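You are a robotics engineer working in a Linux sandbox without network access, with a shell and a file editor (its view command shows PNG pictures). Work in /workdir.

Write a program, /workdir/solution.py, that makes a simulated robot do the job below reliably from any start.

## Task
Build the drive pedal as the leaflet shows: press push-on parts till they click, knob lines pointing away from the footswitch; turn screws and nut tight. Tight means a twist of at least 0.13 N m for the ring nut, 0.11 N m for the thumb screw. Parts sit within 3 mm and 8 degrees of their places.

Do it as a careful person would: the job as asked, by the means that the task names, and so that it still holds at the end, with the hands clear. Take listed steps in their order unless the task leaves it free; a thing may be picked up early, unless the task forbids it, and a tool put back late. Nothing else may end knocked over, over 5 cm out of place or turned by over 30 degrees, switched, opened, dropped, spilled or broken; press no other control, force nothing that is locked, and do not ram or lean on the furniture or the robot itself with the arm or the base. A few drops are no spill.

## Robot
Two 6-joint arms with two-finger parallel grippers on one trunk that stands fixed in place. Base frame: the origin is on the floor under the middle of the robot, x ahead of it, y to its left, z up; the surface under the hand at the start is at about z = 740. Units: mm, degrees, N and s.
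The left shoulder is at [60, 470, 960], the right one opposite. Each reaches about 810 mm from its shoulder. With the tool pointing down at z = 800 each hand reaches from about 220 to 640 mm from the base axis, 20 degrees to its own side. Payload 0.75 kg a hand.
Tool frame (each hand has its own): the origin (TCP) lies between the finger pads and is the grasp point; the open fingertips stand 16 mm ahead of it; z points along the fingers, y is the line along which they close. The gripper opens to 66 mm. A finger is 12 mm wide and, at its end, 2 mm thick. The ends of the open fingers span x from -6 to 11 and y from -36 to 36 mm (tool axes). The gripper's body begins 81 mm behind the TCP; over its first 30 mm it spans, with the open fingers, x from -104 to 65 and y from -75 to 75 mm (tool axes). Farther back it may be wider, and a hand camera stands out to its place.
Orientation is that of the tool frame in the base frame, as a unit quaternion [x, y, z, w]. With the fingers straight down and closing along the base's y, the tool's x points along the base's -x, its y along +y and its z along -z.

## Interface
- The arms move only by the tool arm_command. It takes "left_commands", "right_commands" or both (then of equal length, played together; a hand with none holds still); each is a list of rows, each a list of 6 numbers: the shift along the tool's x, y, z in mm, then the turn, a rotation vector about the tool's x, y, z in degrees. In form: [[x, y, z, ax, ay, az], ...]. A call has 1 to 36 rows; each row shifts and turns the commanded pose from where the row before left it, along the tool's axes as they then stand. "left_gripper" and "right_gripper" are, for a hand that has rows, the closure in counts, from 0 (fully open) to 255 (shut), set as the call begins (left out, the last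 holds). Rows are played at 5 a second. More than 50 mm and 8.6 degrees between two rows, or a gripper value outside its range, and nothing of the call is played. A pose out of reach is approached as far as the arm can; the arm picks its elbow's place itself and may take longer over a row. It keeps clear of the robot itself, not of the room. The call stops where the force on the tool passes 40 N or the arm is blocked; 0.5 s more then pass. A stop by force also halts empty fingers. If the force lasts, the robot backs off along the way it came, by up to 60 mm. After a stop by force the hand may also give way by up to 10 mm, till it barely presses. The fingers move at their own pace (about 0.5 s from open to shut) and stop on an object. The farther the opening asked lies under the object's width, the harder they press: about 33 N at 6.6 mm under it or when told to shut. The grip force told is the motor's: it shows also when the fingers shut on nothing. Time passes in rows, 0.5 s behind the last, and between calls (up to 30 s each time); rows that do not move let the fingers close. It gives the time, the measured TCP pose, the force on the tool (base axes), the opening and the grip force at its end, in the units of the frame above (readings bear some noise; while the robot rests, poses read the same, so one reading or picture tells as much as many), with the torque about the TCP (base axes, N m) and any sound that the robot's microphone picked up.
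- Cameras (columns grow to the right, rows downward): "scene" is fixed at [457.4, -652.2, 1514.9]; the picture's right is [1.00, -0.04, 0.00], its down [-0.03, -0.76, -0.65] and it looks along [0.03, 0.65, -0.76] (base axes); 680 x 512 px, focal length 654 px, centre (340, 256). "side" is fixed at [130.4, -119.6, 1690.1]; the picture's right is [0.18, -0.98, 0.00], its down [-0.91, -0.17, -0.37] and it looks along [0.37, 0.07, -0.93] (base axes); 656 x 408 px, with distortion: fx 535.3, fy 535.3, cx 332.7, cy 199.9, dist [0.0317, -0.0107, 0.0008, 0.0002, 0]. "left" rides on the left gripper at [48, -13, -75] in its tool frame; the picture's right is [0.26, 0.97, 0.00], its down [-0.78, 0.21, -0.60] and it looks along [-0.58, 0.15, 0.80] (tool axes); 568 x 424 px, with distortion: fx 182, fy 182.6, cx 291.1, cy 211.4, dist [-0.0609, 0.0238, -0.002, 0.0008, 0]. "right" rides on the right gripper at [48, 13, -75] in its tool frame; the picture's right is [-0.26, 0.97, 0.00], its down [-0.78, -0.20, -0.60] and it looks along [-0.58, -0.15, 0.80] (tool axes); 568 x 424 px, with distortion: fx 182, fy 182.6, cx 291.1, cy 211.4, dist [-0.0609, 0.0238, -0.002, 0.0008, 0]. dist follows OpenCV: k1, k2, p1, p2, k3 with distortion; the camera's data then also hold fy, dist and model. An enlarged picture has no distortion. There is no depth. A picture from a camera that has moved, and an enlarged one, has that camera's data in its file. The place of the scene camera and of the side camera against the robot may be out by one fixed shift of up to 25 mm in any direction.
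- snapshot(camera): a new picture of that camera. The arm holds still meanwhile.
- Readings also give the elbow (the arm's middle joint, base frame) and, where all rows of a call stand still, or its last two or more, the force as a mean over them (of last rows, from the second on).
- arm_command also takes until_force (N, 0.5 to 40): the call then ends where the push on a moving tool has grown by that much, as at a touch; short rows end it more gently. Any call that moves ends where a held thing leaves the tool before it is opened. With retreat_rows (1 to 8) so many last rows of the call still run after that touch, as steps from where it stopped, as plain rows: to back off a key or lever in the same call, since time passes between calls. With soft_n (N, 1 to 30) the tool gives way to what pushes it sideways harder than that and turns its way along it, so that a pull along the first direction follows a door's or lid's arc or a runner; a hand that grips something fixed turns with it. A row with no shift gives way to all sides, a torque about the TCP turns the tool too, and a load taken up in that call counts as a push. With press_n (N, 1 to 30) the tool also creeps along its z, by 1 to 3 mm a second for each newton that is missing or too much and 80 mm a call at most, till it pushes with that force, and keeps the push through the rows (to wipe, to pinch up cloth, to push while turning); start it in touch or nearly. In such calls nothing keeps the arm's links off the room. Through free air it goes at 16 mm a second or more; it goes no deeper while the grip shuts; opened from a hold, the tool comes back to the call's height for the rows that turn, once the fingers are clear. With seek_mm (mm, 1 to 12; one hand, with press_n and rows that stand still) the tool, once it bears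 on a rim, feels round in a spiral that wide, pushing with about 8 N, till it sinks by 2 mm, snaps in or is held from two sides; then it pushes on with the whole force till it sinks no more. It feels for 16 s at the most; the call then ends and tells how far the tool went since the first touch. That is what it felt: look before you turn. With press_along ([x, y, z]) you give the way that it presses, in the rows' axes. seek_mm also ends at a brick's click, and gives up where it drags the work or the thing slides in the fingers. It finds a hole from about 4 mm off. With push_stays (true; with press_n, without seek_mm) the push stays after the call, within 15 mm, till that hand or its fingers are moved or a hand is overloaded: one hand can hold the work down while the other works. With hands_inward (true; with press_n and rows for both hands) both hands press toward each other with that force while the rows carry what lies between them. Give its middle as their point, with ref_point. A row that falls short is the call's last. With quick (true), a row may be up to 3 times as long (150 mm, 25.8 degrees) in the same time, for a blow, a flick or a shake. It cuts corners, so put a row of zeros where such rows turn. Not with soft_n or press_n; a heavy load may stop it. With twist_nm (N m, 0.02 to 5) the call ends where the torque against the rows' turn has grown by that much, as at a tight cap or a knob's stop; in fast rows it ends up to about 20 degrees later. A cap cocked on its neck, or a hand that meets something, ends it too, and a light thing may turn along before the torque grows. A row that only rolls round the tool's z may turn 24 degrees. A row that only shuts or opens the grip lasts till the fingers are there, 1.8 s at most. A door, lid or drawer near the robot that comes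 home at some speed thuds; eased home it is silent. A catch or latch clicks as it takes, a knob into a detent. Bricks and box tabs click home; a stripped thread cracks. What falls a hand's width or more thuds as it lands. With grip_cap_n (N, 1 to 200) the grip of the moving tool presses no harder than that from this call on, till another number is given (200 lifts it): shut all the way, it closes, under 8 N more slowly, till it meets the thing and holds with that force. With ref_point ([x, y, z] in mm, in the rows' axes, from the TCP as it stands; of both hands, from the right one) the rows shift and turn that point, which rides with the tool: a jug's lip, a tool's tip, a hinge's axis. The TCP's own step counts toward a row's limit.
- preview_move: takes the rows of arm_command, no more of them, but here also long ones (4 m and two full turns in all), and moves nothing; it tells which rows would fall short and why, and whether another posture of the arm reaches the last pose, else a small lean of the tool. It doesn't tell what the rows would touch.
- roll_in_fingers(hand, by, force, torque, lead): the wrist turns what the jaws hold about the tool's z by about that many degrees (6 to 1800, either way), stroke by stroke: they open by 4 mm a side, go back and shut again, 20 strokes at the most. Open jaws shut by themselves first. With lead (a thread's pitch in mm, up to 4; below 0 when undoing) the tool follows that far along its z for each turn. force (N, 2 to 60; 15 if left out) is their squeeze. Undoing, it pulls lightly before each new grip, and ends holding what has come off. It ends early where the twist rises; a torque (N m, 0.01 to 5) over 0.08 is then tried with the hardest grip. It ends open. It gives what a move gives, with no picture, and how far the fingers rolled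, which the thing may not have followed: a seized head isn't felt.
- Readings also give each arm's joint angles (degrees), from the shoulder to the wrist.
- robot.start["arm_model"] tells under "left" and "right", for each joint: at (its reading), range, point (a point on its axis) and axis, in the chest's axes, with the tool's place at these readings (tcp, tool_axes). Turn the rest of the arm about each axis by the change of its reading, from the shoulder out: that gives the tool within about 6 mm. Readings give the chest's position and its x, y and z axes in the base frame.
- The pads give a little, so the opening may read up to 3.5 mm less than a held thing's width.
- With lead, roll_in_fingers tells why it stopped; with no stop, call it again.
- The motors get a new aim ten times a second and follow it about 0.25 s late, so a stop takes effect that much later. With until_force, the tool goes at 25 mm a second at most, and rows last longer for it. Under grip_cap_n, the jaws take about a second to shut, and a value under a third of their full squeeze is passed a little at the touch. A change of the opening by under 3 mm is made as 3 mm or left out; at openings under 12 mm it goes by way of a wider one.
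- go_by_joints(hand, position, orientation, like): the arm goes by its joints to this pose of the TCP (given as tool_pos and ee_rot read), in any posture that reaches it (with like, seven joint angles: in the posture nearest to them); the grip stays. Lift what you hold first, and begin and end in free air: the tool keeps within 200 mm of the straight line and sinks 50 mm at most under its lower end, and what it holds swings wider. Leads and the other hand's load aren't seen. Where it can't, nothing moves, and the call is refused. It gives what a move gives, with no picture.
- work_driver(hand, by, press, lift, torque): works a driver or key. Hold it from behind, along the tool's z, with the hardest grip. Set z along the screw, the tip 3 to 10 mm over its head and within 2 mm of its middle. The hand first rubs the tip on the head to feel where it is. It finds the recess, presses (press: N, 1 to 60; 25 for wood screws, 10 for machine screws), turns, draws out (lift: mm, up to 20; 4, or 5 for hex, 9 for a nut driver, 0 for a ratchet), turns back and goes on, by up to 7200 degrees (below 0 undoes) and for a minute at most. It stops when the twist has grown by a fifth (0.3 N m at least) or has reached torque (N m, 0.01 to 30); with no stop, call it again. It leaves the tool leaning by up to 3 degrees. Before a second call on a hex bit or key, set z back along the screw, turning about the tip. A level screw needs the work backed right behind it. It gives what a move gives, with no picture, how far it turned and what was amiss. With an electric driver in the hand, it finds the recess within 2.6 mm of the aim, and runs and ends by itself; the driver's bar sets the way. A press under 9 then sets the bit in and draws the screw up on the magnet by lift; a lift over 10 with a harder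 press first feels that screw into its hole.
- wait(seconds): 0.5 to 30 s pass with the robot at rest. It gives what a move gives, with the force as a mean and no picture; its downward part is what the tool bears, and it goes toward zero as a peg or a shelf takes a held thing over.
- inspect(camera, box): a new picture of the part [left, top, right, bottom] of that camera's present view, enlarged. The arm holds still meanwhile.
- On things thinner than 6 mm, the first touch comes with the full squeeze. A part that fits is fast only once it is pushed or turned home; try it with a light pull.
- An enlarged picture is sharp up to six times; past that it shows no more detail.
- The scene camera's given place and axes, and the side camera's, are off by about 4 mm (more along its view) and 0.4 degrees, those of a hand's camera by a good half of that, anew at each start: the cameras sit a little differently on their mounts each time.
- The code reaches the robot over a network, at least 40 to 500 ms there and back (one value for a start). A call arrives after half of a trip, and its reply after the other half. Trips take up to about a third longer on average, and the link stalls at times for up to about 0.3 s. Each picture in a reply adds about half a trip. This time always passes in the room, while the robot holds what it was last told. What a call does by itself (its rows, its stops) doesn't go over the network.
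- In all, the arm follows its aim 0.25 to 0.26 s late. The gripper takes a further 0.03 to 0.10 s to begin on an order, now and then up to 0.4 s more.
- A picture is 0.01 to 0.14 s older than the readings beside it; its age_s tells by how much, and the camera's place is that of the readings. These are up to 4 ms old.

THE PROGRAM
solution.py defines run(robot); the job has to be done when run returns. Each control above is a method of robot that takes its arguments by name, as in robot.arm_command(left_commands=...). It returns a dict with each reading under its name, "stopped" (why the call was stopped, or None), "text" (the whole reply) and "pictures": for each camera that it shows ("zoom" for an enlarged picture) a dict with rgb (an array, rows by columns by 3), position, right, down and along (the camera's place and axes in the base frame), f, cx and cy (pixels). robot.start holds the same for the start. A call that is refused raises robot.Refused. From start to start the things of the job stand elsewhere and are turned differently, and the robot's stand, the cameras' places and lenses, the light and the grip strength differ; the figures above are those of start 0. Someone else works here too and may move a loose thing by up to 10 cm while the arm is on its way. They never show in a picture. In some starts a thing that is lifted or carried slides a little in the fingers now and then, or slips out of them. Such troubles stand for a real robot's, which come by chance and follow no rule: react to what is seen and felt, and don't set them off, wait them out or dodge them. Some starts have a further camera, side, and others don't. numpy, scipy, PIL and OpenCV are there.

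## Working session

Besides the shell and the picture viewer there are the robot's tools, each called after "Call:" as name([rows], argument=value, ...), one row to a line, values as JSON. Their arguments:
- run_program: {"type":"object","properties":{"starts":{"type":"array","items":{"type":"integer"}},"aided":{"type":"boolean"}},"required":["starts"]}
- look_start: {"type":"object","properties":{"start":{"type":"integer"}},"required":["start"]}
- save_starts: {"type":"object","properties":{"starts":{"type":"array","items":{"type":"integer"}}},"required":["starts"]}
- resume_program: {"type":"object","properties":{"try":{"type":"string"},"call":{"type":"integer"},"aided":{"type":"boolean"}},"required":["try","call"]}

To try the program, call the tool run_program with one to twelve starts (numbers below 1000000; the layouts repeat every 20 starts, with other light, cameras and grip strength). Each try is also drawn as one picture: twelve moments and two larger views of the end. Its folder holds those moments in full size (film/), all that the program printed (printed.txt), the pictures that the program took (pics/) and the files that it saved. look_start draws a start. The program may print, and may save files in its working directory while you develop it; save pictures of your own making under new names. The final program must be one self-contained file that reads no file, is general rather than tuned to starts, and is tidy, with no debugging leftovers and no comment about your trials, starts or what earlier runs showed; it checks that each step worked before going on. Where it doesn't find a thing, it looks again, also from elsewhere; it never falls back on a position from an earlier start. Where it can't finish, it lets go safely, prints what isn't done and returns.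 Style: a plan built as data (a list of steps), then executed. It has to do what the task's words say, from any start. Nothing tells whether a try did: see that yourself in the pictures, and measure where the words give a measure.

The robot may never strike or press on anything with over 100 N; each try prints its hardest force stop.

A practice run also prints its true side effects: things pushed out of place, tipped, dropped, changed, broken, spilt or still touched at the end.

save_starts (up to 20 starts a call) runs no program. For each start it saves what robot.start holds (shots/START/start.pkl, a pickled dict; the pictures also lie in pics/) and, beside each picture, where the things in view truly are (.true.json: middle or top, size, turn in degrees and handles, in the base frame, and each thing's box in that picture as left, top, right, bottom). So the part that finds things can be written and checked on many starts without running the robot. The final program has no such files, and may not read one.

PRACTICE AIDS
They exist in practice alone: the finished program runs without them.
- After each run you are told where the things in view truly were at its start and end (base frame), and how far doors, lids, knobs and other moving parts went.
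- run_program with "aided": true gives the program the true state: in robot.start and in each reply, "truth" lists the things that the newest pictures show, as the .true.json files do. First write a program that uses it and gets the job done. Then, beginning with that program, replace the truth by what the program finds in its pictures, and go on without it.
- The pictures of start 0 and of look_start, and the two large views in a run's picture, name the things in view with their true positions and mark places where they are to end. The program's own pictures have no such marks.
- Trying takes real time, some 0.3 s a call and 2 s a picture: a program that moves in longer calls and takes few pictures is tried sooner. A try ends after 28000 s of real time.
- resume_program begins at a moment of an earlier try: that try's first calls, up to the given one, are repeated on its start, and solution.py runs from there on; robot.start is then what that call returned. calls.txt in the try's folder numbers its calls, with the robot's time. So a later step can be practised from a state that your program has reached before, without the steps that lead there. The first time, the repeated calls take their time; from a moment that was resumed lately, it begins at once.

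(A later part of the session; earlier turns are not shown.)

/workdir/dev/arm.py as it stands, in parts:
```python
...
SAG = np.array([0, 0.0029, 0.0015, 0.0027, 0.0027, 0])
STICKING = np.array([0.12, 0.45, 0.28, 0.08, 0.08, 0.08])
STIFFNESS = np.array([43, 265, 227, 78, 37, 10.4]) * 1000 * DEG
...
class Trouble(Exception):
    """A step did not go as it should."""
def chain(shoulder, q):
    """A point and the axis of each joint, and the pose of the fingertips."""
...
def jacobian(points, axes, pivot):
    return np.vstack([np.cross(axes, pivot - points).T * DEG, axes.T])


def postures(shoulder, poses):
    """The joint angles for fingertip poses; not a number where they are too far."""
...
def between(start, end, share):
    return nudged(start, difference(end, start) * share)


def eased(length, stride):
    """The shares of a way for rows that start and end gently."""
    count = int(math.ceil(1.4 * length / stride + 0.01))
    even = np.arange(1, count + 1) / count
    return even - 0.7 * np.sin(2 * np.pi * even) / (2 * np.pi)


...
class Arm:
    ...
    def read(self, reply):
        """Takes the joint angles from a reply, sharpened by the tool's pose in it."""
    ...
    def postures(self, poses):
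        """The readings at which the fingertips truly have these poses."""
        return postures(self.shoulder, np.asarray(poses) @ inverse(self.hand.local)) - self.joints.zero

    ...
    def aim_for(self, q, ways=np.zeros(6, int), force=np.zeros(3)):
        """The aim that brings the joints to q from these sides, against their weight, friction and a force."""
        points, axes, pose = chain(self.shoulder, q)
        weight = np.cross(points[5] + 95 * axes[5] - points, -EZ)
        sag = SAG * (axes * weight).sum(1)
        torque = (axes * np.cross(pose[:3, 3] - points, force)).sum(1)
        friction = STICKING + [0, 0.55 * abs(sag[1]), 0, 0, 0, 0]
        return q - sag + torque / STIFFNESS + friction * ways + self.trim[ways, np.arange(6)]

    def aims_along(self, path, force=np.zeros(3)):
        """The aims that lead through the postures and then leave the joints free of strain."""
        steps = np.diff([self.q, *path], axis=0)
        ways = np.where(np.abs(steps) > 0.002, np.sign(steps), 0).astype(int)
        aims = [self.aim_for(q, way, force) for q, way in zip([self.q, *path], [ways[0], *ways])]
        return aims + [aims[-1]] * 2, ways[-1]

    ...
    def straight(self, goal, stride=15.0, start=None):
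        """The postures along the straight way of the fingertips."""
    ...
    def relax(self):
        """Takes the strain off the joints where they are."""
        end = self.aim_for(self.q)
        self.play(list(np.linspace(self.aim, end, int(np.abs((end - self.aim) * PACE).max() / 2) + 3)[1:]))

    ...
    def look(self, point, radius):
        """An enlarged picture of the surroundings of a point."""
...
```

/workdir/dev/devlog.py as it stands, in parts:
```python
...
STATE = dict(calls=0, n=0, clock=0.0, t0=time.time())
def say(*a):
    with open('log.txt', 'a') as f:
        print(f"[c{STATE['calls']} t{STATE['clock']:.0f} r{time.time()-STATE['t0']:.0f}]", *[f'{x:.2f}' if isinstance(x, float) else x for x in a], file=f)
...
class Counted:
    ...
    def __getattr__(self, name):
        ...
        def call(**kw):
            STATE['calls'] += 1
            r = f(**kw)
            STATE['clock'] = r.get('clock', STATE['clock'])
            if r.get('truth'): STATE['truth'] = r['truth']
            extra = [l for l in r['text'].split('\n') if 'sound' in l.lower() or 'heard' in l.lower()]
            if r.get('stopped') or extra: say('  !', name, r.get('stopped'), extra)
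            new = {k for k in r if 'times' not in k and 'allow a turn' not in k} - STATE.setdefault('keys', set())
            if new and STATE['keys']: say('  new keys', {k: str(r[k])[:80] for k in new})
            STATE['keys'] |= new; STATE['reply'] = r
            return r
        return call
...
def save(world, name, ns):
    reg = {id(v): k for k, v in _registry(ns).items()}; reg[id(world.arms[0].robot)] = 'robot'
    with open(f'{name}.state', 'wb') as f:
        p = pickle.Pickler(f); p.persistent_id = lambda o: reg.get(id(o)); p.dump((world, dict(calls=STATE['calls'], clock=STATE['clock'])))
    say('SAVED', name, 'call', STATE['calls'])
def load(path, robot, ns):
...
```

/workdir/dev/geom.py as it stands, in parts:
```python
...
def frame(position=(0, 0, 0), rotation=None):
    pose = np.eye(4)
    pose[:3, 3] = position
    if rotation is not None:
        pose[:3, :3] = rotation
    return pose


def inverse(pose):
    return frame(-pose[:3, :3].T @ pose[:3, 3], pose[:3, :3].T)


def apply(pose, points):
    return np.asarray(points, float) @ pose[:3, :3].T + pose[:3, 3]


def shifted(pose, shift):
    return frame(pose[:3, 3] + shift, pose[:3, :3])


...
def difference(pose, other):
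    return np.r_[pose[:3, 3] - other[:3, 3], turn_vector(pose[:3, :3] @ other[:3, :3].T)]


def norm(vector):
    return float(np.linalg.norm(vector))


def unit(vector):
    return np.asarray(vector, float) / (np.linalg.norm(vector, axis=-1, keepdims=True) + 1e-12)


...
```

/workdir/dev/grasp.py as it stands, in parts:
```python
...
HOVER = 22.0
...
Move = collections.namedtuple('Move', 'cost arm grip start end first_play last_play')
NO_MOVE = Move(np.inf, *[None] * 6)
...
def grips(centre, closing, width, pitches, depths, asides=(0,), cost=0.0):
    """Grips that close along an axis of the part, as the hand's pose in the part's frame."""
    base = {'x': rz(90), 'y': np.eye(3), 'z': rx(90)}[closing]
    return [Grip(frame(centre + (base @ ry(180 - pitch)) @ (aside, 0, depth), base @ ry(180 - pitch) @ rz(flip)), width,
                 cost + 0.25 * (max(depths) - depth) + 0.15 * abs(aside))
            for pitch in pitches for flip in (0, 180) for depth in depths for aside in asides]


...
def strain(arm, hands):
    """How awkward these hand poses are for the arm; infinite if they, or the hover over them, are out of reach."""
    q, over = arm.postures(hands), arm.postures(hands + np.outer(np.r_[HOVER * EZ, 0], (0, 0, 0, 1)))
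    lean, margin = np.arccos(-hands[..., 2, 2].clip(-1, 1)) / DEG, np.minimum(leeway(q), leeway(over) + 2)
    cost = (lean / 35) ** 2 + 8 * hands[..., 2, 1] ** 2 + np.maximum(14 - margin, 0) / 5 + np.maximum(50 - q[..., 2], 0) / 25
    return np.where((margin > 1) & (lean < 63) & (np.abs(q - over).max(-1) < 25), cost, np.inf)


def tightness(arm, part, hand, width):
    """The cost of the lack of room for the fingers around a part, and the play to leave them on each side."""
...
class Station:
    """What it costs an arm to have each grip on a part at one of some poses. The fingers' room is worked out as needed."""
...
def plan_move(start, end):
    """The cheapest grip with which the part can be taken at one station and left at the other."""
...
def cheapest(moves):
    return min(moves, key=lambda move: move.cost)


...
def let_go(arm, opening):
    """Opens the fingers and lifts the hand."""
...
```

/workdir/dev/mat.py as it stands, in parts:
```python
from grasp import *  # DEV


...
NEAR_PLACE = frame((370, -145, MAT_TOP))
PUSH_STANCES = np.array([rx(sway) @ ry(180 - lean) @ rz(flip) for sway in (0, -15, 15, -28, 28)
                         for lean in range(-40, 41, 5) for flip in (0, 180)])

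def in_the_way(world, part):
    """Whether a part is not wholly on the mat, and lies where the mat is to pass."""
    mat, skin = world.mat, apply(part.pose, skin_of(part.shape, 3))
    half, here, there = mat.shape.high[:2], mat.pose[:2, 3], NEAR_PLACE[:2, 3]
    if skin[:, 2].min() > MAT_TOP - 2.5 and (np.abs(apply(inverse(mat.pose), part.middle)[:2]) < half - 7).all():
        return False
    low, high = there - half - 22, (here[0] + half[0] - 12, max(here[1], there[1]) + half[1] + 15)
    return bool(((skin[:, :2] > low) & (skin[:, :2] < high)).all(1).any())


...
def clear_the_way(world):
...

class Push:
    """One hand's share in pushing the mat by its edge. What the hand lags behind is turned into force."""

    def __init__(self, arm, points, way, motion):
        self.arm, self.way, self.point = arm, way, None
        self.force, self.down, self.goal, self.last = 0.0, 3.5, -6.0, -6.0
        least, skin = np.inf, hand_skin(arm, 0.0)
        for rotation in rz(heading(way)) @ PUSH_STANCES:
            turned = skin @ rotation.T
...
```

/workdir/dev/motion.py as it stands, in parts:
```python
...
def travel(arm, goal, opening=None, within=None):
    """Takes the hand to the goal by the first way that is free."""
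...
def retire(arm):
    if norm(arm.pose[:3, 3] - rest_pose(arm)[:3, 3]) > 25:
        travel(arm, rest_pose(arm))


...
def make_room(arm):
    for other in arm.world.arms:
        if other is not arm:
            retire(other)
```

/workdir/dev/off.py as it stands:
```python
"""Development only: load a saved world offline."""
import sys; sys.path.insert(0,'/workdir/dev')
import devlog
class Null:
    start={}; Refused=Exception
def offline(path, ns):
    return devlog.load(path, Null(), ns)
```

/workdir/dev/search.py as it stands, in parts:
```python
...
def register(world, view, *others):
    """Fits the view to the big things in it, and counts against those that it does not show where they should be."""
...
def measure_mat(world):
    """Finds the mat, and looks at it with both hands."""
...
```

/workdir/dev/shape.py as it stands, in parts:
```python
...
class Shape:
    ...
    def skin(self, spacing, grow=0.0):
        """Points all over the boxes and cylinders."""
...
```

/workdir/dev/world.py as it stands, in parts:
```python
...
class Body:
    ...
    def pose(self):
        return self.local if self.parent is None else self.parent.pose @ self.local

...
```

```bash
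cd /tmp; cat > t2.py <<'E'
import sys,time; sys.path.insert(0,'/workdir/dev')
import off
from mat import *
import mat as M
w=off.offline('/workdir/runs/023_start0/parked.state',vars(M))
def reading(arm,pose,way,F):
    a,b=arm.postures([pose,shifted(pose,way)])
    aim=arm.aim_for(a,np.sign(b-a).astype(int),F); free=arm.aim_for(a)
    p,ax,T=chain(arm.shoulder,a)
    J=jacobian(p,ax,(T@inverse(TIP))[:3,3]); J[:3]/=DEG
    wr=np.linalg.solve(J.T,STIFFNESS*(aim-free))
    return wr[:3].round(1),round(norm(wr[:3]),1),np.sign(b-a)
L,R=w.arms
print(L.trim,R.trim)
print('ypush',reading(L,frame((440,228,743),rx(-10)@ry(180)@rz(90)),-EY,np.array([0,-12,-7.])))
way=unit((-160,-85,0))
for p in ((460,-97),(380,-140),(300,-182)):
    for s in (1,-1):
        print(p,s,reading(R,frame((*p,751),rx(12)@ry(180)@rz(-90)),s*way,s*12*way+3*EZ),reading(R,frame((*p,751),rx(12)@ry(180)@rz(-90)),s*way,0*EZ)[1])
for p in ((370,-145),(430,-145)):
  for lean in (0,45):
    print('press',p,lean,reading(R,frame((*p,770),rz(45)@ry(180-lean)),-EZ,-25*EZ))
E
python t2.py
```

```text
[[-0.22 -0.09 -0.05  0.06  0.36 -0.22]
 [-0.28 -0.01  0.1   0.04  0.45 -0.25]
 [-0.17 -0.18 -0.2   0.08  0.28 -0.2 ]] [[-0.01 -0.12 -0.06 -0.4  -0.09  0.18]
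 [-0.01 -0.01  0.04 -0.22  0.07  0.22]
 [-0.   -0.23 -0.17 -0.59 -0.25  0.13]]
ypush (array([ 18.9, -22. , -20.2]), 35.3, array([-1.,  1., -1.,  1.,  1., -1.]))
(460, -97) 1 (array([-34.3, -25.7,  15.1]), 45.4, array([ 1., -1.,  1.,  1., -1., -1.])) 33.3
(460, -97) -1 (array([34.3, 25.7, -9.1]), 43.8, array([-1.,  1., -1., -1.,  1.,  1.])) 33.3
(380, -140) 1 (array([-26.2, -20.1,  15.9]), 36.7, array([ 1., -1.,  1.,  1., -1., -1.])) 24.9
(380, -140) -1 (array([26.2, 20.1, -9.9]), 34.5, array([-1.,  1., -1., -1.,  1.,  1.])) 24.9
(300, -182) 1 (array([-22.3, -18.1,  17. ]), 33.4, array([ 1., -1.,  1.,  1., -1., -1.])) 22.1
(300, -182) -1 (array([ 22.3,  18.1, -11. ]), 30.8, array([-1.,  1., -1., -1.,  1.,  1.])) 22.1
press (370, -145) 0 (array([  5. ,   5.3, -38. ]), 38.7, array([ 0.,  1.,  1.,  1., -1., -1.]))
press (370, -145) 45 (array([ 10.3,   7.9, -44.8]), 46.7, array([ 0.,  1., -1., -1.,  1.,  1.]))
press (430, -145) 0 (array([  6.8,   6.1, -37.5]), 38.6, array([ 0.,  1.,  1.,  1., -1., -1.]))
press (430, -145) 45 (array([  9.1,  11.1, -44.2]), 46.5, array([ 0.,  1., -1.,  1.,  1., -1.]))
```

```bash
cd /workdir; python - <<'E'
p='dev/mat.py'; s=open(p).read()
a=s.index('class Push')
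s=s[:a]+'''def drag(arm, end, within):
    """Draws what the hand grips over the table. The force is raised till it slides, and then follows the hand's lag."""
    force, goal, last = 3.0, arm.pose[:3, 3], arm.pose[:3, 3]
    first = unit(end[:3, 3] - last)
    for _ in range(50):
        here = arm.pose[:3, 3]
        lack = (end[:3, 3] - here) * (1, 1, 0)
        way, moved = unit(lack), norm((here - last)[:2])
        say('drag', lack, here[2] - end[2, 3], force, devlog.force(arm))  # DEV
        if norm(lack) < within or lack @ first < within / 2:
            return
        force = max(force + np.clip(0.4 * (goal - here) @ way, -2, 2) + 1.2 * (moved < 1.2), 0)
        if force > 22:
            raise Trouble('the mat does not slide')
        step = min(0.7 * norm(lack), 4 * moved + 0.5, 36)
        last, goal = here, here + step * way
        before, after = arm.postures([frame((*(goal + back * way)[:2], end[2, 3]), end[:3, :3]) for back in (-1, 0)])
        aim = arm.aim_for(after, np.sign(after - before).astype(int), force * way)
        arm.play([arm.aim + (aim - arm.aim) * share for share in eased(max(step, 10), 10)] + [aim])


def tow(world, handles, shift_of, within):
    """Grips one of the blocks on the mat and slides the mat by it."""
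    arm, mat, choices = world.arms[1], world.mat, []
    for grip in handles:
        start = mat.pose @ grip.pose
        end = shifted(start, shift_of(start[:3, 3]) * (1, 1, 0))
        extra, play = tightness(arm, mat, start, grip.width)
        choices.append(Move(grip.cost + extra + strain(arm, np.array([start, end])).sum(), arm, grip, start, end, play, play))
    move = cheapest(choices)
    if not np.isfinite(move.cost):
        raise Trouble('the mat cannot be gripped')
    opening = move.grip.width + 2 * move.first_play
    make_room(arm)
    travel(arm, shifted(move.start, HOVER * EZ), opening)
    register(world, arm.look(move.start[:3, 3], 45))
    arm.go(mat.pose @ move.grip.pose, 7, within=0.9)
    try:
        if abs(arm.grip(0) - move.grip.width + 1) > 3:
            raise Trouble('the fingers did not get the mat')
        start, mat.misses = arm.pose, 9
        try:
            drag(arm, shifted(start, move.end[:3, 3] - move.start[:3, 3]), within)
        finally:
            mat.local = shifted(mat.local, (arm.pose - start)[:3, 3] * (1, 1, 0))
            arm.relax()
    finally:
        let_go(arm, opening)
    measure_mat(world)


def move_mat(world, goal, within):
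    """Slides the mat to the goal by a block near its middle, and turns it by the screw rack near its end."""
    mat = world.mat
    for _ in range(9):
        error = difference(goal, mat.pose)
        say('mat', error)  # DEV
        if abs(error[5]) > within / 2 and norm(error[:2]) < 25 + within:
            tow(world, END_HANDLES, lambda point: error[5] * DEG * 370 * mat.pose[:3, 0], within / 3)
        elif norm(error[:2]) > within:
            tow(world, MIDDLE_HANDLES, lambda point: error[:3], within / 3)
        else:
            return
    raise Trouble('the mat is not in its place')
'''
a=s.index('PUSH_STANCES'); b=s.index('def in_the_way')
s=s[:a]+'''MIDDLE_HANDLES = (grips((-70, -39.5, 3), 'x', 20, range(-25, 26, 5), (0.7,))
                  + grips((-108.5, 0, 2.6), 'y', 30, range(-15, 16, 5), (0.7,), cost=2))
END_HANDLES = [grip for y in (-226, -257) for grip in grips((15, y, 9), 'x', 26, range(-20, 21, 10), (2,))]


'''+s[b:]
s=s.replace("from grasp import *  # DEV","from grasp import *  # DEV\nimport devlog  # DEV")
s=s.replace("""    low, high = there - half - 22, (here[0] + half[0] - 12, max(here[1], there[1]) + half[1] + 15)
    return bool(((skin[:, :2] > low) & (skin[:, :2] < high)).all(1).any())""","""    passed = np.abs(skin[:, :2] - np.linspace(here, there, 20)[:, None]) < half + np.linspace(0, 35, 20)[:, None, None]
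    return bool(passed[1:].all(2).any())""")
open(p,'w').write(s)
p='dev/devlog.py'; s=open(p).read()
s+='''def force(arm):
    """The force reading, and the one that the model expects."""
    import arm as A
    p, ax, T = A.chain(arm.shoulder, arm.q)
    J = A.jacobian(p, ax, (T @ A.inverse(A.TIP))[:3, 3]); J[:3] /= A.DEG
    wr = np.linalg.solve(J.T, A.STIFFNESS * (arm.aim - arm.aim_for(arm.q)))
    r = STATE['moved']
    return f"F {np.round(r[arm.side + '_wrist_force']).astype(int)} model {np.round(-wr[:3]).astype(int)}"
'''
s=s.replace("STATE['keys'] |= new; STATE['reply'] = r","STATE['keys'] |= new; STATE['reply'] = r\n            if 'right_wrist_force' in r: STATE['moved'] = r")
open(p,'w').write(s)
E
cat > solution.py <<'E'
import sys; sys.path.insert(0,'/workdir/dev')
import mat as M, devlog
from mat import *
def run(robot):
    w=devlog.load('/workdir/runs/023_start0/parked.state',devlog.Counted(robot),vars(M))
    move_mat(w,NEAR_PLACE,20)
    devlog.save(w,'near',vars(M))
    move_mat(w,w.home,1.5)
E
```

```text
(no output)
```

Call:
resume_program(try="023_start0", call=213)

```text
start 0: the program crashed; ended at 708 s after 40 calls; force stops 1, the hardest at 40 N; side effects: none; picture: runs/027_start0/film.png
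truly, at the start (base frame, mm): block battery middle [395.0, 115.0, 753.0], turned -48.0 degrees; circuit board middle [530.0, 126.0, 781.0], turned -90.0 degrees; pedal shell middle [530.0, 40.0, 766.0], turned -90.0 degrees; nylon washer middle [545.0, -150.0, 758.0], turned -90.0 degrees; transistor middle [543.0, -234.0, 753.0], turned -134.0 degrees; transistor middle [674.0, -281.0, 745.0], turned -11.0 degrees; transistor middle [559.0, -126.0, 753.0], turned 75.0 degrees; blue capacitor middle [533.0, -165.0, 754.0], turned -156.0 degrees; yellow capacitor middle [615.0, -282.0, 766.0], turned -90.0 degrees; red lamp middle [585.0, -308.0, 753.0], turned 54.0 degrees; ring nut middle [545.0, -205.0, 761.0], turned -90.0 degrees; footswitch cap middle [402.0, -141.0, 751.0], turned 76.0 degrees; pointer knob middle [509.0, -202.0, 757.0], turned -177.0 degrees; pointer knob middle [424.0, -260.0, 757.0], turned 173.0 degrees; pointer knob middle [465.0, -331.0, 757.0], turned -53.0 degrees; thumb screw middle [587.0, -228.0, 757.0], turned 124.0 degrees
truly, at the end (base frame, mm): block battery middle [290.0, -273.0, 757.0], turned 62.0 degrees; circuit board middle [373.0, 47.0, 781.0], turned -89.0 degrees; pedal shell middle [373.0, -39.0, 766.0], turned -89.0 degrees; nylon washer middle [391.0, -228.0, 758.0], turned -89.0 degrees; transistor middle [393.0, -310.0, 754.0], turned 46.0 degrees; transistor middle [674.0, -281.0, 745.0], turned -11.0 degrees; transistor middle [404.0, -202.0, 754.0], turned 75.0 degrees; blue capacitor middle [381.0, -243.0, 754.0], turned 25.0 degrees; yellow capacitor middle [463.0, -359.0, 766.0], turned -89.0 degrees; red lamp middle [438.0, -382.0, 753.0], turned 55.0 degrees; ring nut middle [392.0, -283.0, 761.0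], turned -89.0 degrees; footswitch cap middle [331.0, -336.0, 755.0], turned -57.0 degrees; pointer knob middle [356.0, -281.0, 757.0], turned -176.0 degrees; pointer knob middle [272.0, -341.0, 757.0], turned 175.0 degrees; pointer knob middle [316.0, -411.0, 757.0], turned -51.0 degrees; thumb screw middle [435.0, -305.0, 757.0], turned 127.0 degrees
Traceback (most recent call last):
  File "solution.py", line 8, in run
    move_mat(w,w.home,1.5)
    ~~~~~~~~^^^^^^^^^^^^^^
  File "/workdir/dev/mat.py", line 112, in move_mat
    tow(world, MIDDLE_HANDLES, lambda point: error[:3], within / 3)
    ~~~^^^^^^^^^^^^^^^^^^^^^^^^^^^^^^^^^^^^^^^^^^^^^^^^^^^^^^^^^^^^
  File "/workdir/dev/mat.py", line 94, in tow
    drag(arm, shifted(start, move.end[:3, 3] - move.start[:3, 3]), within)
    ~~~~^^^^^^^^^^^^^^^^^^^^^^^^^^^^^^^^^^^^^^^^^^^^^^^^^^^^^^^^^^^^^^^^^^
  File "/workdir/dev/mat.py", line 70, in drag
    arm.play([arm.aim + (aim - arm.aim) * share for share in eased(max(step, 10), 10)] + [aim])
    ~~~~~~~~^^^^^^^^^^^^^^^^^^^^^^^^^^^^^^^^^^^^^^^^^^^^^^^^^^^^^^^^^^^^^^^^^^^^^^^^^^^^^^^^^^^
  File "/workdir/dev/arm.py", line 164, in play
    play({self: aims}, {self: opening}, **options)
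    ~~~~^^^^^^^^^^^^^^^^^^^^^^^^^^^^^^^^^^^^^^^^^^
  File "/workdir/dev/arm.py", line 262, in play
    raise Trouble(f"the arm was stopped ({reply['stopped']})")
arm.Trouble: the arm was stopped (stopped in row 3 (right hand): the force on the tool passed its limit at 40 N (the readings are from after the stop); the commanded pose is now the measured one)
```

```bash
cd /workdir; grep -v '\] v[0-9]' runs/027_start0/log.txt | cut -c1-150 | head -70
```

```text
[c213 t610 r2] mat [-160.    -83.84    0.05    0.01   -0.01    0.28]
[c217 t622 r18]   new keys {'right_mean force': '[-2.45, -1.88, -0.06]', 'left_mean force': '[0.03, 0.18, 0.05]'}
[c217 t622 r18] drag [-160.    -83.84    0.  ] 0.00 3.00 F [-5 -3  0] model [1 1 0]
[c218 t623 r27] drag [-159.38  -83.26    0.  ] -0.01 4.20 F [22 15 -7] model [ 24  20 -11]
[c219 t625 r35] drag [-153.45  -81.01   -0.  ] 0.07 5.27 F [23 16 -5] model [ 31  28 -11]
[c220 t627 r46] drag [-127.53  -69.86   -0.  ] 0.26 4.31 F [19 14 -4] model [ 35  34 -12]
[c221 t629 r59] drag [-96.71 -53.38  -0.  ] 0.26 3.42 F [20 14 -6] model [ 32  31 -14]
[c222 t631 r72] drag [-64.08 -37.25  -0.  ] 0.26 3.84 F [17 14 -5] model [ 19  19 -13]
[c223 t633 r86] drag [-32.73 -19.81  -0.  ] 0.22 3.71 F [16 13 -4] model [ 23  24 -14]
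[c224 t635 r96] drag [-8.96 -7.63 -0.  ] 0.50 3.77 F [15 13 -2] model [ 19  22 -14]
[c225 t636 r106] drag [-3.88 -4.28 -0.  ] 0.33 3.95 F [14 12 -5] model [ 24  27 -16]
[c239 t674 r147] mat [-3.27 -5.39  0.15 -0.02  0.01 -0.75]
[c239 t674 r147] SAVED near call 239
[c239 t674 r147] mat [156.74  78.52   0.11  -0.03   0.02  -1.04]
[c246 t696 r169] drag [156.74  78.52   0.  ] 0.00 3.00 F [1 1 0] model [0 0 0]
[c247 t698 r176] drag [156.44  78.6    0.  ] -0.18 4.20 F [-14  -9  10] model [-15 -16  13]
[c248 t699 r184] drag [156.22  78.43   0.  ] -0.26 5.51 F [-22 -17  13] model [-18 -18  14]
[c249 t701 r192] drag [155.69  78.42   0.  ] -0.23 7.29 F [-24 -15  17] model [-18 -18  13]
[c250 t702 r199]   ! arm_command stopped in row 3 (right hand): the force on the tool passed its limit at 40 N (the readings are from after the stop);
[c250 t702 r199]   new keys {'stopped in row 3 (right hand)': 'the force on the tool passed its limit at 40 N (the readings are from after the ', 'sto
```

```bash
cd /workdir; python - <<'E'
p='dev/arm.py'; s=open(p).read()
s=s.replace('''        sag = SAG * (axes * weight).sum(1)
        torque = (axes * np.cross(pose[:3, 3] - points, force)).sum(1)
        friction = STICKING + [0, 0.55 * abs(sag[1]), 0, 0, 0, 0]
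        return q - sag + torque / STIFFNESS + friction * ways + self.trim[ways, np.arange(6)]''','''        load = (axes * np.cross(pose[:3, 3] - points, force)).sum(1) / STIFFNESS - SAG * (axes * weight).sum(1)
        friction = STICKING + [0, 0.55 * abs(load[1]), 0, 0, 0, 0]
        return q + load + friction * ways + self.trim[ways, np.arange(6)]''')
open(p,'w').write(s)
p='dev/mat.py'; s=open(p).read()
s=s.replace("        aim = arm.aim_for(after, np.sign(after - before).astype(int), force * way)\n","        outward = max(way @ unit((here - arm.shoulder) * (1, 1, 0)), 0)\n        aim = arm.aim_for(after, np.sign(after - before).astype(int), force * way + outward * (3 + 0.7 * force) * EZ)\n")
open(p,'w').write(s)
E
cat > solution.py <<'E'
import sys; sys.path.insert(0,'/workdir/dev')
import mat as M, devlog
from mat import *
def run(robot):
    w=devlog.load('/workdir/runs/027_start0/near.state',devlog.Counted(robot),vars(M))
    move_mat(w,w.home,1.5)
E
```

```text
(no output)
```

Call:
resume_program(try="027_start0", call=239)

```text
start 0: the program crashed; ended at 704 s after 12 calls; force stops 1, the hardest at 40 N; side effects: none; picture: runs/028_start0/film.png
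truly, at the start (base frame, mm): block battery middle [395.0, 115.0, 753.0], turned -48.0 degrees; circuit board middle [530.0, 126.0, 781.0], turned -90.0 degrees; pedal shell middle [530.0, 40.0, 766.0], turned -90.0 degrees; nylon washer middle [545.0, -150.0, 758.0], turned -90.0 degrees; transistor middle [543.0, -234.0, 753.0], turned -134.0 degrees; transistor middle [674.0, -281.0, 745.0], turned -11.0 degrees; transistor middle [559.0, -126.0, 753.0], turned 75.0 degrees; blue capacitor middle [533.0, -165.0, 754.0], turned -156.0 degrees; yellow capacitor middle [615.0, -282.0, 766.0], turned -90.0 degrees; red lamp middle [585.0, -308.0, 753.0], turned 54.0 degrees; ring nut middle [545.0, -205.0, 761.0], turned -90.0 degrees; footswitch cap middle [402.0, -141.0, 751.0], turned 76.0 degrees; pointer knob middle [509.0, -202.0, 757.0], turned -177.0 degrees; pointer knob middle [424.0, -260.0, 757.0], turned 173.0 degrees; pointer knob middle [465.0, -331.0, 757.0], turned -53.0 degrees; thumb screw middle [587.0, -228.0, 757.0], turned 124.0 degrees
truly, at the end (base frame, mm): block battery middle [290.0, -273.0, 757.0], turned 62.0 degrees; circuit board middle [373.0, 47.0, 781.0], turned -89.0 degrees; pedal shell middle [373.0, -39.0, 766.0], turned -89.0 degrees; nylon washer middle [391.0, -228.0, 758.0], turned -89.0 degrees; transistor middle [393.0, -310.0, 754.0], turned 46.0 degrees; transistor middle [674.0, -281.0, 745.0], turned -11.0 degrees; transistor middle [404.0, -202.0, 754.0], turned 75.0 degrees; blue capacitor middle [381.0, -243.0, 754.0], turned 25.0 degrees; yellow capacitor middle [463.0, -359.0, 766.0], turned -89.0 degrees; red lamp middle [438.0, -382.0, 753.0], turned 55.0 degrees; ring nut middle [392.0, -283.0, 761.0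], turned -89.0 degrees; footswitch cap middle [331.0, -336.0, 755.0], turned -57.0 degrees; pointer knob middle [356.0, -281.0, 757.0], turned -176.0 degrees; pointer knob middle [272.0, -341.0, 757.0], turned 175.0 degrees; pointer knob middle [316.0, -411.0, 757.0], turned -51.0 degrees; thumb screw middle [435.0, -305.0, 757.0], turned 127.0 degrees
Traceback (most recent call last):
  File "solution.py", line 6, in run
    move_mat(w,w.home,1.5)
    ~~~~~~~~^^^^^^^^^^^^^^
  File "/workdir/dev/mat.py", line 113, in move_mat
    tow(world, MIDDLE_HANDLES, lambda point: error[:3], within / 3)
    ~~~^^^^^^^^^^^^^^^^^^^^^^^^^^^^^^^^^^^^^^^^^^^^^^^^^^^^^^^^^^^^
  File "/workdir/dev/mat.py", line 95, in tow
    drag(arm, shifted(start, move.end[:3, 3] - move.start[:3, 3]), within)
    ~~~~^^^^^^^^^^^^^^^^^^^^^^^^^^^^^^^^^^^^^^^^^^^^^^^^^^^^^^^^^^^^^^^^^^
  File "/workdir/dev/mat.py", line 71, in drag
    arm.play([arm.aim + (aim - arm.aim) * share for share in eased(max(step, 10), 10)] + [aim])
    ~~~~~~~~^^^^^^^^^^^^^^^^^^^^^^^^^^^^^^^^^^^^^^^^^^^^^^^^^^^^^^^^^^^^^^^^^^^^^^^^^^^^^^^^^^^
  File "/workdir/dev/arm.py", line 163, in play
    play({self: aims}, {self: opening}, **options)
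    ~~~~^^^^^^^^^^^^^^^^^^^^^^^^^^^^^^^^^^^^^^^^^^
  File "/workdir/dev/arm.py", line 261, in play
    raise Trouble(f"the arm was stopped ({reply['stopped']})")
arm.Trouble: the arm was stopped (stopped in row 3 (right hand): the force on the tool passed its limit at 40 N (the readings are from after the stop); the commanded pose is now the measured one)
```

```bash
cd /workdir; grep -v '\] v[0-9]' runs/028_start0/log.txt | cut -c1-120 | head -60
```

```text
[c239 t674 r114] mat [156.74  78.52   0.11  -0.03   0.02  -1.04]
[c245 t694 r135]   new keys {'left_mean force': '[-0.25, -0.16, 0.14]', 'right_mean force': '[1.31, 0.62, 0.21]'}
[c245 t694 r135] drag [156.74  78.52   0.  ] 0.00 3.00 F [2 0 0] model [-1 -1 -1]
[c246 t696 r141] drag [156.44  78.37   0.  ] -0.10 4.20 F [-18 -14   9] model [-17 -18  11]
[c247 t697 r148] drag [156.35  78.03  -0.  ] 0.02 5.46 F [-25 -19  14] model [-21 -22  12]
[c248 t698 r155]   ! arm_command stopped in row 3 (right hand): the force on the tool passed its limit at 40 N (the read
[c248 t698 r155]   new keys {'stops so far': '1, the hardest at 40 N', 'stopped in row 3 (right hand)': 'the force on th
```

```bash
cd /workdir; cat > solution.py <<'E'
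import sys; sys.path.insert(0,'/workdir/dev')
import mat as M, devlog
from mat import *
def run(robot):
    w=devlog.load('/workdir/runs/027_start0/near.state',devlog.Counted(robot),vars(M))
    L,R=w.arms
    retire(L)
    way=unit((160,80,0))
    for p,rot in (((303,-177,815),rx(12)@ry(180)@rz(-90)),((388,-365,800),ry(180)@rz(-90)),((530,-290,790),ry(180)@rz(-90))):
        travel(R,frame(p,rot))
        for d in (way,-way,-EZ,EZ):
            path=R.straight(shifted(R.pose,20*d),5)
            aims,ways=R.aims_along(path)
            R.play(aims[:-3]); a=devlog.force(R)
            R.play(aims[-3:]); b=devlog.force(R)
            R.relax()
            say(p,d,ways,a,'|',b,'|',devlog.force(R))
E
```

```text
(no output)
```

Call:
resume_program(try="027_start0", call=239)

```text
start 0: the program ran to its end; ended at 748 s after 40 calls; force stops 0; side effects: none; picture: runs/029_start0/film.png
truly, at the start (base frame, mm): block battery middle [395.0, 115.0, 753.0], turned -48.0 degrees; circuit board middle [530.0, 126.0, 781.0], turned -90.0 degrees; pedal shell middle [530.0, 40.0, 766.0], turned -90.0 degrees; nylon washer middle [545.0, -150.0, 758.0], turned -90.0 degrees; transistor middle [543.0, -234.0, 753.0], turned -134.0 degrees; transistor middle [674.0, -281.0, 745.0], turned -11.0 degrees; transistor middle [559.0, -126.0, 753.0], turned 75.0 degrees; blue capacitor middle [533.0, -165.0, 754.0], turned -156.0 degrees; yellow capacitor middle [615.0, -282.0, 766.0], turned -90.0 degrees; red lamp middle [585.0, -308.0, 753.0], turned 54.0 degrees; ring nut middle [545.0, -205.0, 761.0], turned -90.0 degrees; footswitch cap middle [402.0, -141.0, 751.0], turned 76.0 degrees; pointer knob middle [509.0, -202.0, 757.0], turned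 -177.0 degrees; pointer knob middle [424.0, -260.0, 757.0], turned 173.0 degrees; pointer knob middle [465.0, -331.0, 757.0], turned -53.0 degrees; thumb screw middle [587.0, -228.0, 757.0], turned 124.0 degrees
truly, at the end (base frame, mm): block battery middle [290.0, -273.0, 757.0], turned 62.0 degrees; circuit board middle [372.0, 47.0, 781.0], turned -89.0 degrees; pedal shell middle [373.0, -39.0, 766.0], turned -89.0 degrees; nylon washer middle [391.0, -229.0, 758.0], turned -89.0 degrees; transistor middle [393.0, -310.0, 754.0], turned 46.0 degrees; transistor middle [674.0, -281.0, 745.0], turned -11.0 degrees; transistor middle [404.0, -202.0, 754.0], turned 75.0 degrees; blue capacitor middle [381.0, -243.0, 754.0], turned 25.0 degrees; yellow capacitor middle [463.0, -359.0, 766.0], turned -89.0 degrees; red lamp middle [437.0, -383.0, 753.0], turned 55.0 degrees; ring nut middle [392.0, -284.0, 761.0], turned -89.0 degrees; footswitch cap middle [331.0, -336.0, 755.0], turned -57.0 degrees; pointer knob middle [356.0, -281.0, 757.0], turned -176.0 degrees; pointer knob middle [272.0, -341.0, 757.0], turned 175.0 degrees; pointer knob middle [315.0, -411.0, 757.0], turned -51.0 degrees; thumb screw middle [435.0, -305.0, 757.0], turned 127.0 degrees
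```

```bash
cd /workdir; grep -v '\] v[0-9]' runs/029_start0/log.txt | cut -c17-220 | head -60
```

```text
 new keys {'left_mean force': '[-1.41, -0.53, -0.94]', 'right_mean force': '[-6.68, -5.96, 0.83]'}
303, -177, 815) [0.89 0.45 0.  ] [-1  1 -1 -1  1 -1] F [-7 -6  0] model [-16 -16   8] | F [-6 -7  0] model [-14 -16   8] | F [2 2 0] model [2 3 1]
(303, -177, 815) [-0.89 -0.45 -0.  ] [ 1 -1  1  1 -1  1] F [ 7  6 -4] model [12 12 -9] | F [ 7  7 -3] model [15 14 -9] | F [-2 -2 -2] model [-1  0  1]
(303, -177, 815) [-0. -0. -1.] [ 0  1  1  1 -1 -1] F [3 2 5] model [-4 -4 15] | F [2 1 4] model [-3 -3 13] | F [ 0  0 -2] model [0 0 0]
(303, -177, 815) [0. 0. 1.] [ 0 -1 -1 -1  1  1] F [ 0 -2 -6] model [  3   3 -14] | F [-1 -1 -6] model [  5   5 -13] | F [ 0  0 -1] model [0 0 1]
(388, -365, 800) [0.89 0.45 0.  ] [ 1  1 -1  0  1  1] F [-8 -4  2] model [-15  -5  10] | F [-9 -4  2] model [-14  -5   9] | F [ 0  0 -1] model [2 1 0]
(388, -365, 800) [-0.89 -0.45 -0.  ] [-1 -1  1  0 -1 -1] F [ 8  4 -4] model [ 16   6 -11] | F [ 9  3 -4] model [ 17   6 -12] | F [-1 -1 -1] model [-1  0  0]
(388, -365, 800) [-0. -0. -1.] [ 0  1  1 -1 -1  1] F [4 0 3] model [-6 -2 12] | F [3 0 4] model [-6 -2 11] | F [-1  0  0] model [0 0 0]
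(388, -365, 800) [0. 0. 1.] [ 0 -1 -1  1  1 -1] F [-1 -1 -7] model [ -1   0 -15] | F [-1 -1 -7] model [  0   0 -15] | F [0 1 0] model [0 0 0]
(530, -290, 790) [0.89 0.45 0.  ] [ 1  1 -1  0  1  1] F [-12  -5   1] model [-40 -17   7] | F [-12  -5   2] model [-43 -18   8] | F [ 9  4 -1] model [5 2 0]
(530, -290, 790) [-0.89 -0.45 -0.  ] [-1 -1  1  0 -1 -1] F [13  6 -3] model [ 39  17 -11] | F [13  6 -3] model [ 31  13 -10] | F [-5 -2 -2] model [-4 -2  0]
(530, -290, 790) [-0. -0. -1.] [ 0  1  1  0 -1  0] F [1 0 3] model [-8 -3 11] | F [4 0 2] model [-9 -4 11] | F [-6 -3  0] model [0 0 0]
(530, -290, 790) [0. 0. 1.] [ 0 -1 -1  0  1  0] F [-2 -1 -5] model [ 12   5 -13] | F [-1  1 -5] model [ 13   5 -13] | F [-2  0 -1] model [1 1 0]
```

```bash
cd /workdir; python - <<'E'
p='dev/mat.py'; s=open(p).read()
a=s.index('def drag'); b=s.index('def tow')
s=s[:a]+'''def drag(arm, end, within):
    """Draws what the hand grips over the table. The force is raised till it slides, and then follows the hand's lag."""
    force, goal, last = 3.0, arm.pose[:3, 3], arm.pose[:3, 3]
    first = unit(end[:3, 3] - last)
    for _ in range(60):
        here = arm.pose[:3, 3]
        lack = (end[:3, 3] - here) * (1, 1, 0)
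        way, moved = unit(lack), norm((here - last)[:2])
        say('drag', lack, here[2] - end[2, 3], force, devlog.force(arm))  # DEV
        if norm(lack) < within or lack @ first < within / 2:
            return
        force = max(force + np.clip(0.4 * (goal - here) @ way, -2, 2) + min(0.5 + 0.3 * norm(lack), 2.5) * (moved < 1.5), 0)
        if force > 36:
            raise Trouble('the mat does not slide')
        step = min(0.7 * norm(lack), 4 * moved + 0.5, 36)
        last, goal = here, here + step * way
        before, after = arm.postures([frame((*(goal + back * way)[:2], end[2, 3]), end[:3, :3]) for back in (-1, 0)])
        # Outwards, the allowance for the joints' friction would press the mat onto the table.
        inwards = way @ (arm.shoulder - here) > 0
        aim = arm.aim_for(after, np.sign(after - before).astype(int) * inwards, force * way)
        arm.play([arm.aim + (aim - arm.aim) * share for share in eased(max(step, 10), 10)] + [aim])


'''+s[b:]
open(p,'w').write(s)
E
cat > solution.py <<'E'
import sys; sys.path.insert(0,'/workdir/dev')
import mat as M, devlog
from mat import *
def run(robot):
    w=devlog.load('/workdir/runs/027_start0/near.state',devlog.Counted(robot),vars(M))
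    move_mat(w,w.home,1.5)
E
```

```text
(no output)
```

Call:
resume_program(try="027_start0", call=239)

```text
start 0: the program crashed; ended at 1219 s after 209 calls; force stops 0; side effects: none; picture: runs/030_start0/film.png
truly, at the start (base frame, mm): block battery middle [395.0, 115.0, 753.0], turned -48.0 degrees; circuit board middle [530.0, 126.0, 781.0], turned -90.0 degrees; pedal shell middle [530.0, 40.0, 766.0], turned -90.0 degrees; nylon washer middle [545.0, -150.0, 758.0], turned -90.0 degrees; transistor middle [543.0, -234.0, 753.0], turned -134.0 degrees; transistor middle [674.0, -281.0, 745.0], turned -11.0 degrees; transistor middle [559.0, -126.0, 753.0], turned 75.0 degrees; blue capacitor middle [533.0, -165.0, 754.0], turned -156.0 degrees; yellow capacitor middle [615.0, -282.0, 766.0], turned -90.0 degrees; red lamp middle [585.0, -308.0, 753.0], turned 54.0 degrees; ring nut middle [545.0, -205.0, 761.0], turned -90.0 degrees; footswitch cap middle [402.0, -141.0, 751.0], turned 76.0 degrees; pointer knob middle [509.0, -202.0, 757.0], turned -177.0 degrees; pointer knob middle [424.0, -260.0, 757.0], turned 173.0 degrees; pointer knob middle [465.0, -331.0, 757.0], turned -53.0 degrees; thumb screw middle [587.0, -228.0, 757.0], turned 124.0 degrees
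truly, at the end (base frame, mm): block battery middle [444.0, -195.0, 757.0], turned 61.0 degrees; circuit board middle [531.0, 123.0, 781.0], turned -90.0 degrees; pedal shell middle [530.0, 37.0, 766.0], turned -90.0 degrees; nylon washer middle [546.0, -153.0, 758.0], turned -90.0 degrees; transistor middle [545.0, -235.0, 754.0], turned 44.0 degrees; transistor middle [674.0, -281.0, 745.0], turned -11.0 degrees; transistor middle [561.0, -122.0, 754.0], turned 74.0 degrees; blue capacitor middle [532.0, -169.0, 754.0], turned -156.0 degrees; yellow capacitor middle [615.0, -286.0, 766.0], turned -83.0 degrees; red lamp middle [589.0, -307.0, 753.0], turned 50.0 degrees; ring nut middle [546.0, -208.0, 761.0], turned -90.0 degrees; footswitch cap middle [512.0, -290.0, 755.0], turned -55.0 degrees; pointer knob middle [509.0, -205.0, 757.0], turned -177.0 degrees; pointer knob middle [425.0, -263.0, 757.0], turned 174.0 degrees; pointer knob middle [466.0, -334.0, 757.0], turned -53.0 degrees; thumb screw middle [586.0, -226.0, 757.0], turned 126.0 degrees
Traceback (most recent call last):
  File "solution.py", line 6, in run
    move_mat(w,w.home,1.5)
    ~~~~~~~~^^^^^^^^^^^^^^
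  File "/workdir/dev/mat.py", line 117, in move_mat
    raise Trouble('the mat is not in its place')
arm.Trouble: the mat is not in its place
```

```bash
cd /workdir; grep -v '\] v[0-9]' runs/030_start0/log.txt | cut -c1-110 | head -70
```

```text
[c239 t674 r0] mat [156.74  78.52   0.11  -0.03   0.02  -1.04]
[c245 t694 r18]   new keys {'right_mean force': '[-0.89, -1.06, -0.37]', 'left_mean force': '[0.34, -0.24, -0.
[c245 t694 r18] drag [156.74  78.52   0.  ] 0.00 3.00 F [-1  0  0] model [ 0 -1  0]
[c246 t696 r25] drag [156.23  78.14   0.  ] -0.19 5.50 F [-11  -4   6] model [-7 -5  0]
[c247 t697 r34] drag [145.33  77.41  -0.  ] 0.62 7.95 F [-13  -9  -4] model [-11 -12   0]
[c248 t699 r46] drag [109.6   61.19  -0.  ] 0.64 5.95 F [-14 -10  -4] model [-22 -21   2]
[c249 t702 r58] drag [78.45 45.35 -0.  ] 0.52 4.71 F [-18 -13  -1] model [-25 -24   4]
[c250 t704 r72] drag [45.19 28.77 -0.  ] 0.77 5.14 F [-18 -12  -2] model [-17 -16   2]
[c251 t706 r86] drag [13.24 10.85 -0.  ] 0.72 4.75 F [-19 -16  -3] model [-22 -20   2]
[c252 t707 r95] drag [ 3.98  3.44 -0.  ] 0.90 4.62 F [-21 -18  -2] model [-29 -27   3]
[c253 t709 r102] drag [ 0.9   0.85 -0.  ] 1.22 4.67 F [-20 -17  -3] model [-35 -32   4]
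[c254 t710 r110] drag [-0.09  0.05 -0.  ] 1.23 4.53 F [-20 -19  -1] model [-32 -29   3]
[c268 t748 r146] mat [-0.75  1.42  0.06 -0.04  0.02  0.23]
[c274 t768 r163] drag [-0.75  1.42  0.  ] 0.00 3.00 F [8 6 3] model [-2 -2  0]
[c275 t769 r170] drag [-0.78  1.15 -0.  ] 0.01 3.98 F [10 -8  3] model [-1 -5  0]
[c276 t770 r178] drag [-0.75  0.77  0.  ] -0.08 5.01 F [  7 -15  -1] model [-1 -6  0]
[c277 t772 r184] drag [ 19.4  -19.78  -0.  ] 0.19 6.10 F [17  7 -6] model [ 20  18 -11]
[c291 t809 r220] mat [ 17.77 -16.39   0.    -0.02   0.01   2.47]
[c297 t829 r237] drag [15.93 -0.77  0.  ] 0.00 3.00 F [4 2 0] model [0 0 1]
[c298 t830 r244] drag [14.82 -0.63  0.  ] -0.01 5.50 F [-14   1  -2] model [-11  -3   0]
[c299 t832 r251] drag [ 1.76  3.05 -0.  ] 2.70 7.75 F [-14   1  -7] model [-27 -10   2]
[c300 t833 r258] drag [  1.9  -15.79  -0.  ] 3.30 7.34 F [-13 -13  -7] model [-37 -20   3]
[c301 t834 r263] drag [-9.8  40.47 -0.  ] 3.17 9.34 F [-5  3 -8] model [-29  -9  -1]
[c315 t868 r295] mat [-2.33 24.71 -0.01 -0.03  0.02  1.19]
[c321 t887 r311] drag [ 7.67 -0.2   0.  ] 0.00 3.00 F [ 1  0 -1] model [1 0 0]
[c322 t888 r316] drag [ 5.27 -0.19  0.  ] -0.23 5.50 F [-6  5  3] model [-12  -3   0]
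[c323 t890 r323] drag [-0.92 -0.16 -0.  ] 0.37 4.74 F [-18  -2  -3] model [-22  -6   1]
[c337 t924 r356] mat [-7.11 24.53  0.01 -0.02  0.02  0.28]
[c343 t944 r376] drag [-7.11 24.53  0.  ] 0.00 3.00 F [0 0 0] model [0 0 0]
[c344 t945 r381] drag [-7.25 24.06  0.  ] -0.12 5.50 F [ 10 -12   3] model [ 1 -5  0]
[c345 t947 r388] drag [ 21.82 -11.7   -0.  ] 0.26 8.04 F [-2 -7 -6] model [-12 -11   0]
[c359 t983 r429] mat [20.49 -6.65 -0.03 -0.02  0.01  3.3 ]
[c365 t1004 r452] drag [21.26 -1.33  0.  ] 0.00 3.00 F [2 0 0] model [-1  0  1]
[c366 t1005 r458] drag [19.77 -1.2   0.  ] -0.20 5.50 F [-12   2   2] model [-11  -3   0]
[c367 t1007 r465] drag [ 5.72  2.94 -0.  ] 1.62 7.60 F [-16   0  -6] model [-26  -9   1]
[c368 t1008 r471] drag [-2.5   1.03 -0.  ] 1.24 5.60 F [-14 -10  -7] model [-28 -13   1]
[c382 t1043 r505] mat [ 6.38 -3.88 -0.12 -0.02  0.02  0.87]
[c388 t1062 r522] drag [ 5.62 -0.11  0.  ] 0.00 3.00 F [ 0 -1  0] model [-5 -2 -1]
[c389 t1063 r529] drag [4.81 0.29 0.  ] -0.22 5.19 F [-14   0   0] model [-12  -3   0]
[c390 t1065 r535] drag [-2.88 -1.12 -0.  ] 0.63 7.02 F [-16   0  -2] model [-20  -6   0]
[c404 t1099 r568] mat [ 1.68 -5.35 -0.06 -0.02  0.01 -0.12]
[c411 t1121 r587] drag [ 1.68 -5.35  0.  ] 0.00 3.00 F [5 4 0] model [0 0 0]
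[c412 t1122 r594] drag [-4.86  4.47  0.  ] -0.00 5.18 F [ 8 21 -5] model [ 20  20 -10]
[c426 t1160 r629] mat [-4.37  3.52  0.01 -0.03  0.02 -0.83]
[c432 t1181 r647] drag [-5.34 -0.05  0.  ] 0.00 3.00 F [ 1 -1  0] model [-1  0  0]
[c433 t1182 r654] drag [-0.73 -0.42 -0.  ] 0.06 5.10 F [20  3 -5] model [18  6 -7]
[c434 t1183 r661] drag [2.39 0.11 0.  ] -0.13 3.75 F [22 14 -3] model [21 10 -8]
```

```bash
cd /workdir; python - <<'E'
p='dev/mat.py'; s=open(p).read()
a=s.index('def drag')
s=s[:a]+'''def drag(arm, end):
    """Draws what the hand grips over the table. The force is raised till it slides, and then follows the hand's lag."""
    start, whole = arm.pose, difference(end, arm.pose)[:2]
    force, goal, last = 3.0, start[:3, 3], start[:3, 3]
    for _ in range(40):
        here = arm.pose[:3, 3]
        lack = (end[:3, 3] - here) * (1, 1, 0)
        ahead, moved = lack[:2] @ unit(whole), norm((here - last)[:2])
        say('drag', lack, here[2] - end[2, 3], force, devlog.force(arm))  # DEV
        if ahead < 0.6:
            return
        way = unit(lack + 4 * np.r_[unit(whole), 0])
        force = max(force + np.clip(0.4 * (goal - here) @ way, -2, 2) + min(0.3 + 0.2 * ahead, 1.5) * (moved < 1.5), 0)
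        if force > 20:
            raise Trouble('the mat does not slide')
        step = min(0.7 * ahead, 4 * moved + 0.5, 36)
        last, goal = here, here + step * way
        rotation = between(end, start, min(2 * (ahead - step) / norm(whole), 1))[:3, :3]
        before, after = arm.postures([frame((*(goal + back * way)[:2], end[2, 3]), rotation) for back in (-1, 0)])
        # Outwards, the allowance for the joints' friction would press the mat onto the table.
        inwards = whole @ (arm.shoulder - here)[:2] > 0
        aim = arm.aim_for(after, np.sign(after - before).astype(int) * inwards, force * way)
        arm.play([arm.aim + (aim - arm.aim) * share for share in eased(max(step, 10), 10)] + [aim])
    raise Trouble('the mat does not slide')


def tow(world, goal):
    """Grips a block of the jig and slides the mat to the goal by it."""
    arm, mat = world.arms[1], world.mat
    move = plan_move(*[Station(arm, mat, [pose], spin=False, options=HANDLES) for pose in (mat.pose, goal)])
    if move is NO_MOVE:
        raise Trouble('the mat cannot be gripped')
    opening = move.grip.width + 2 * move.first_play
    make_room(arm)
    travel(arm, shifted(mat.pose @ move.grip.pose, HOVER * EZ), opening)
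    register(world, arm.look(apply(mat.pose, move.grip.pose[:3, 3]), 45))
    arm.go(mat.pose @ move.grip.pose, 7, within=0.9)
    if abs(arm.grip(0) - move.grip.width + 1) > 3:
        let_go(arm, opening)
        raise Trouble('the fingers did not get the mat')
    start, mat.misses = arm.pose, 9
    try:
        drag(arm, goal @ inverse(mat.pose) @ start)
    finally:
        mat.local = shifted(mat.local, (arm.pose - start)[:3, 3] * (1, 1, 0))
        arm.relax()
        let_go(arm, opening)
    measure_mat(world)
    say('mat', difference(mat.pose, goal))  # DEV


def bring_mat_near(world):
    if norm(difference(world.mat.pose, NEAR_PLACE)[:2]) > 30:
        clear_the_way(world)
        tow(world, NEAR_PLACE)


def put_mat_back(world):
    """A short push would go astray, so the mat is drawn back a little before each further one."""
    for _ in range(3):
        error = difference(world.mat.pose, world.home)
        if norm(error[:2]) + 1.5 * abs(error[5]) < 3:
            return
        if norm(error[:2]) < 40:
            tow(world, between(world.home, NEAR_PLACE, 0.35))
        tow(world, world.home)
'''
s=s.replace("MIDDLE_HANDLES = (grips((-70, -39.5, 3), 'x', 20, range(-25, 26, 5), (0.7,))\n                  + grips(","HANDLES = (grips((-70, -39.5, 3), 'x', 20, range(-25, 26, 5), (0.7,))\n           + grips(")
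s=s.replace("END_HANDLES = [grip for y in (-226, -257) for grip in grips((15, y, 9), 'x', 26, range(-20, 21, 10), (2,))]\n","")
open(p,'w').write(s)
E
```

```text
(no output)
```

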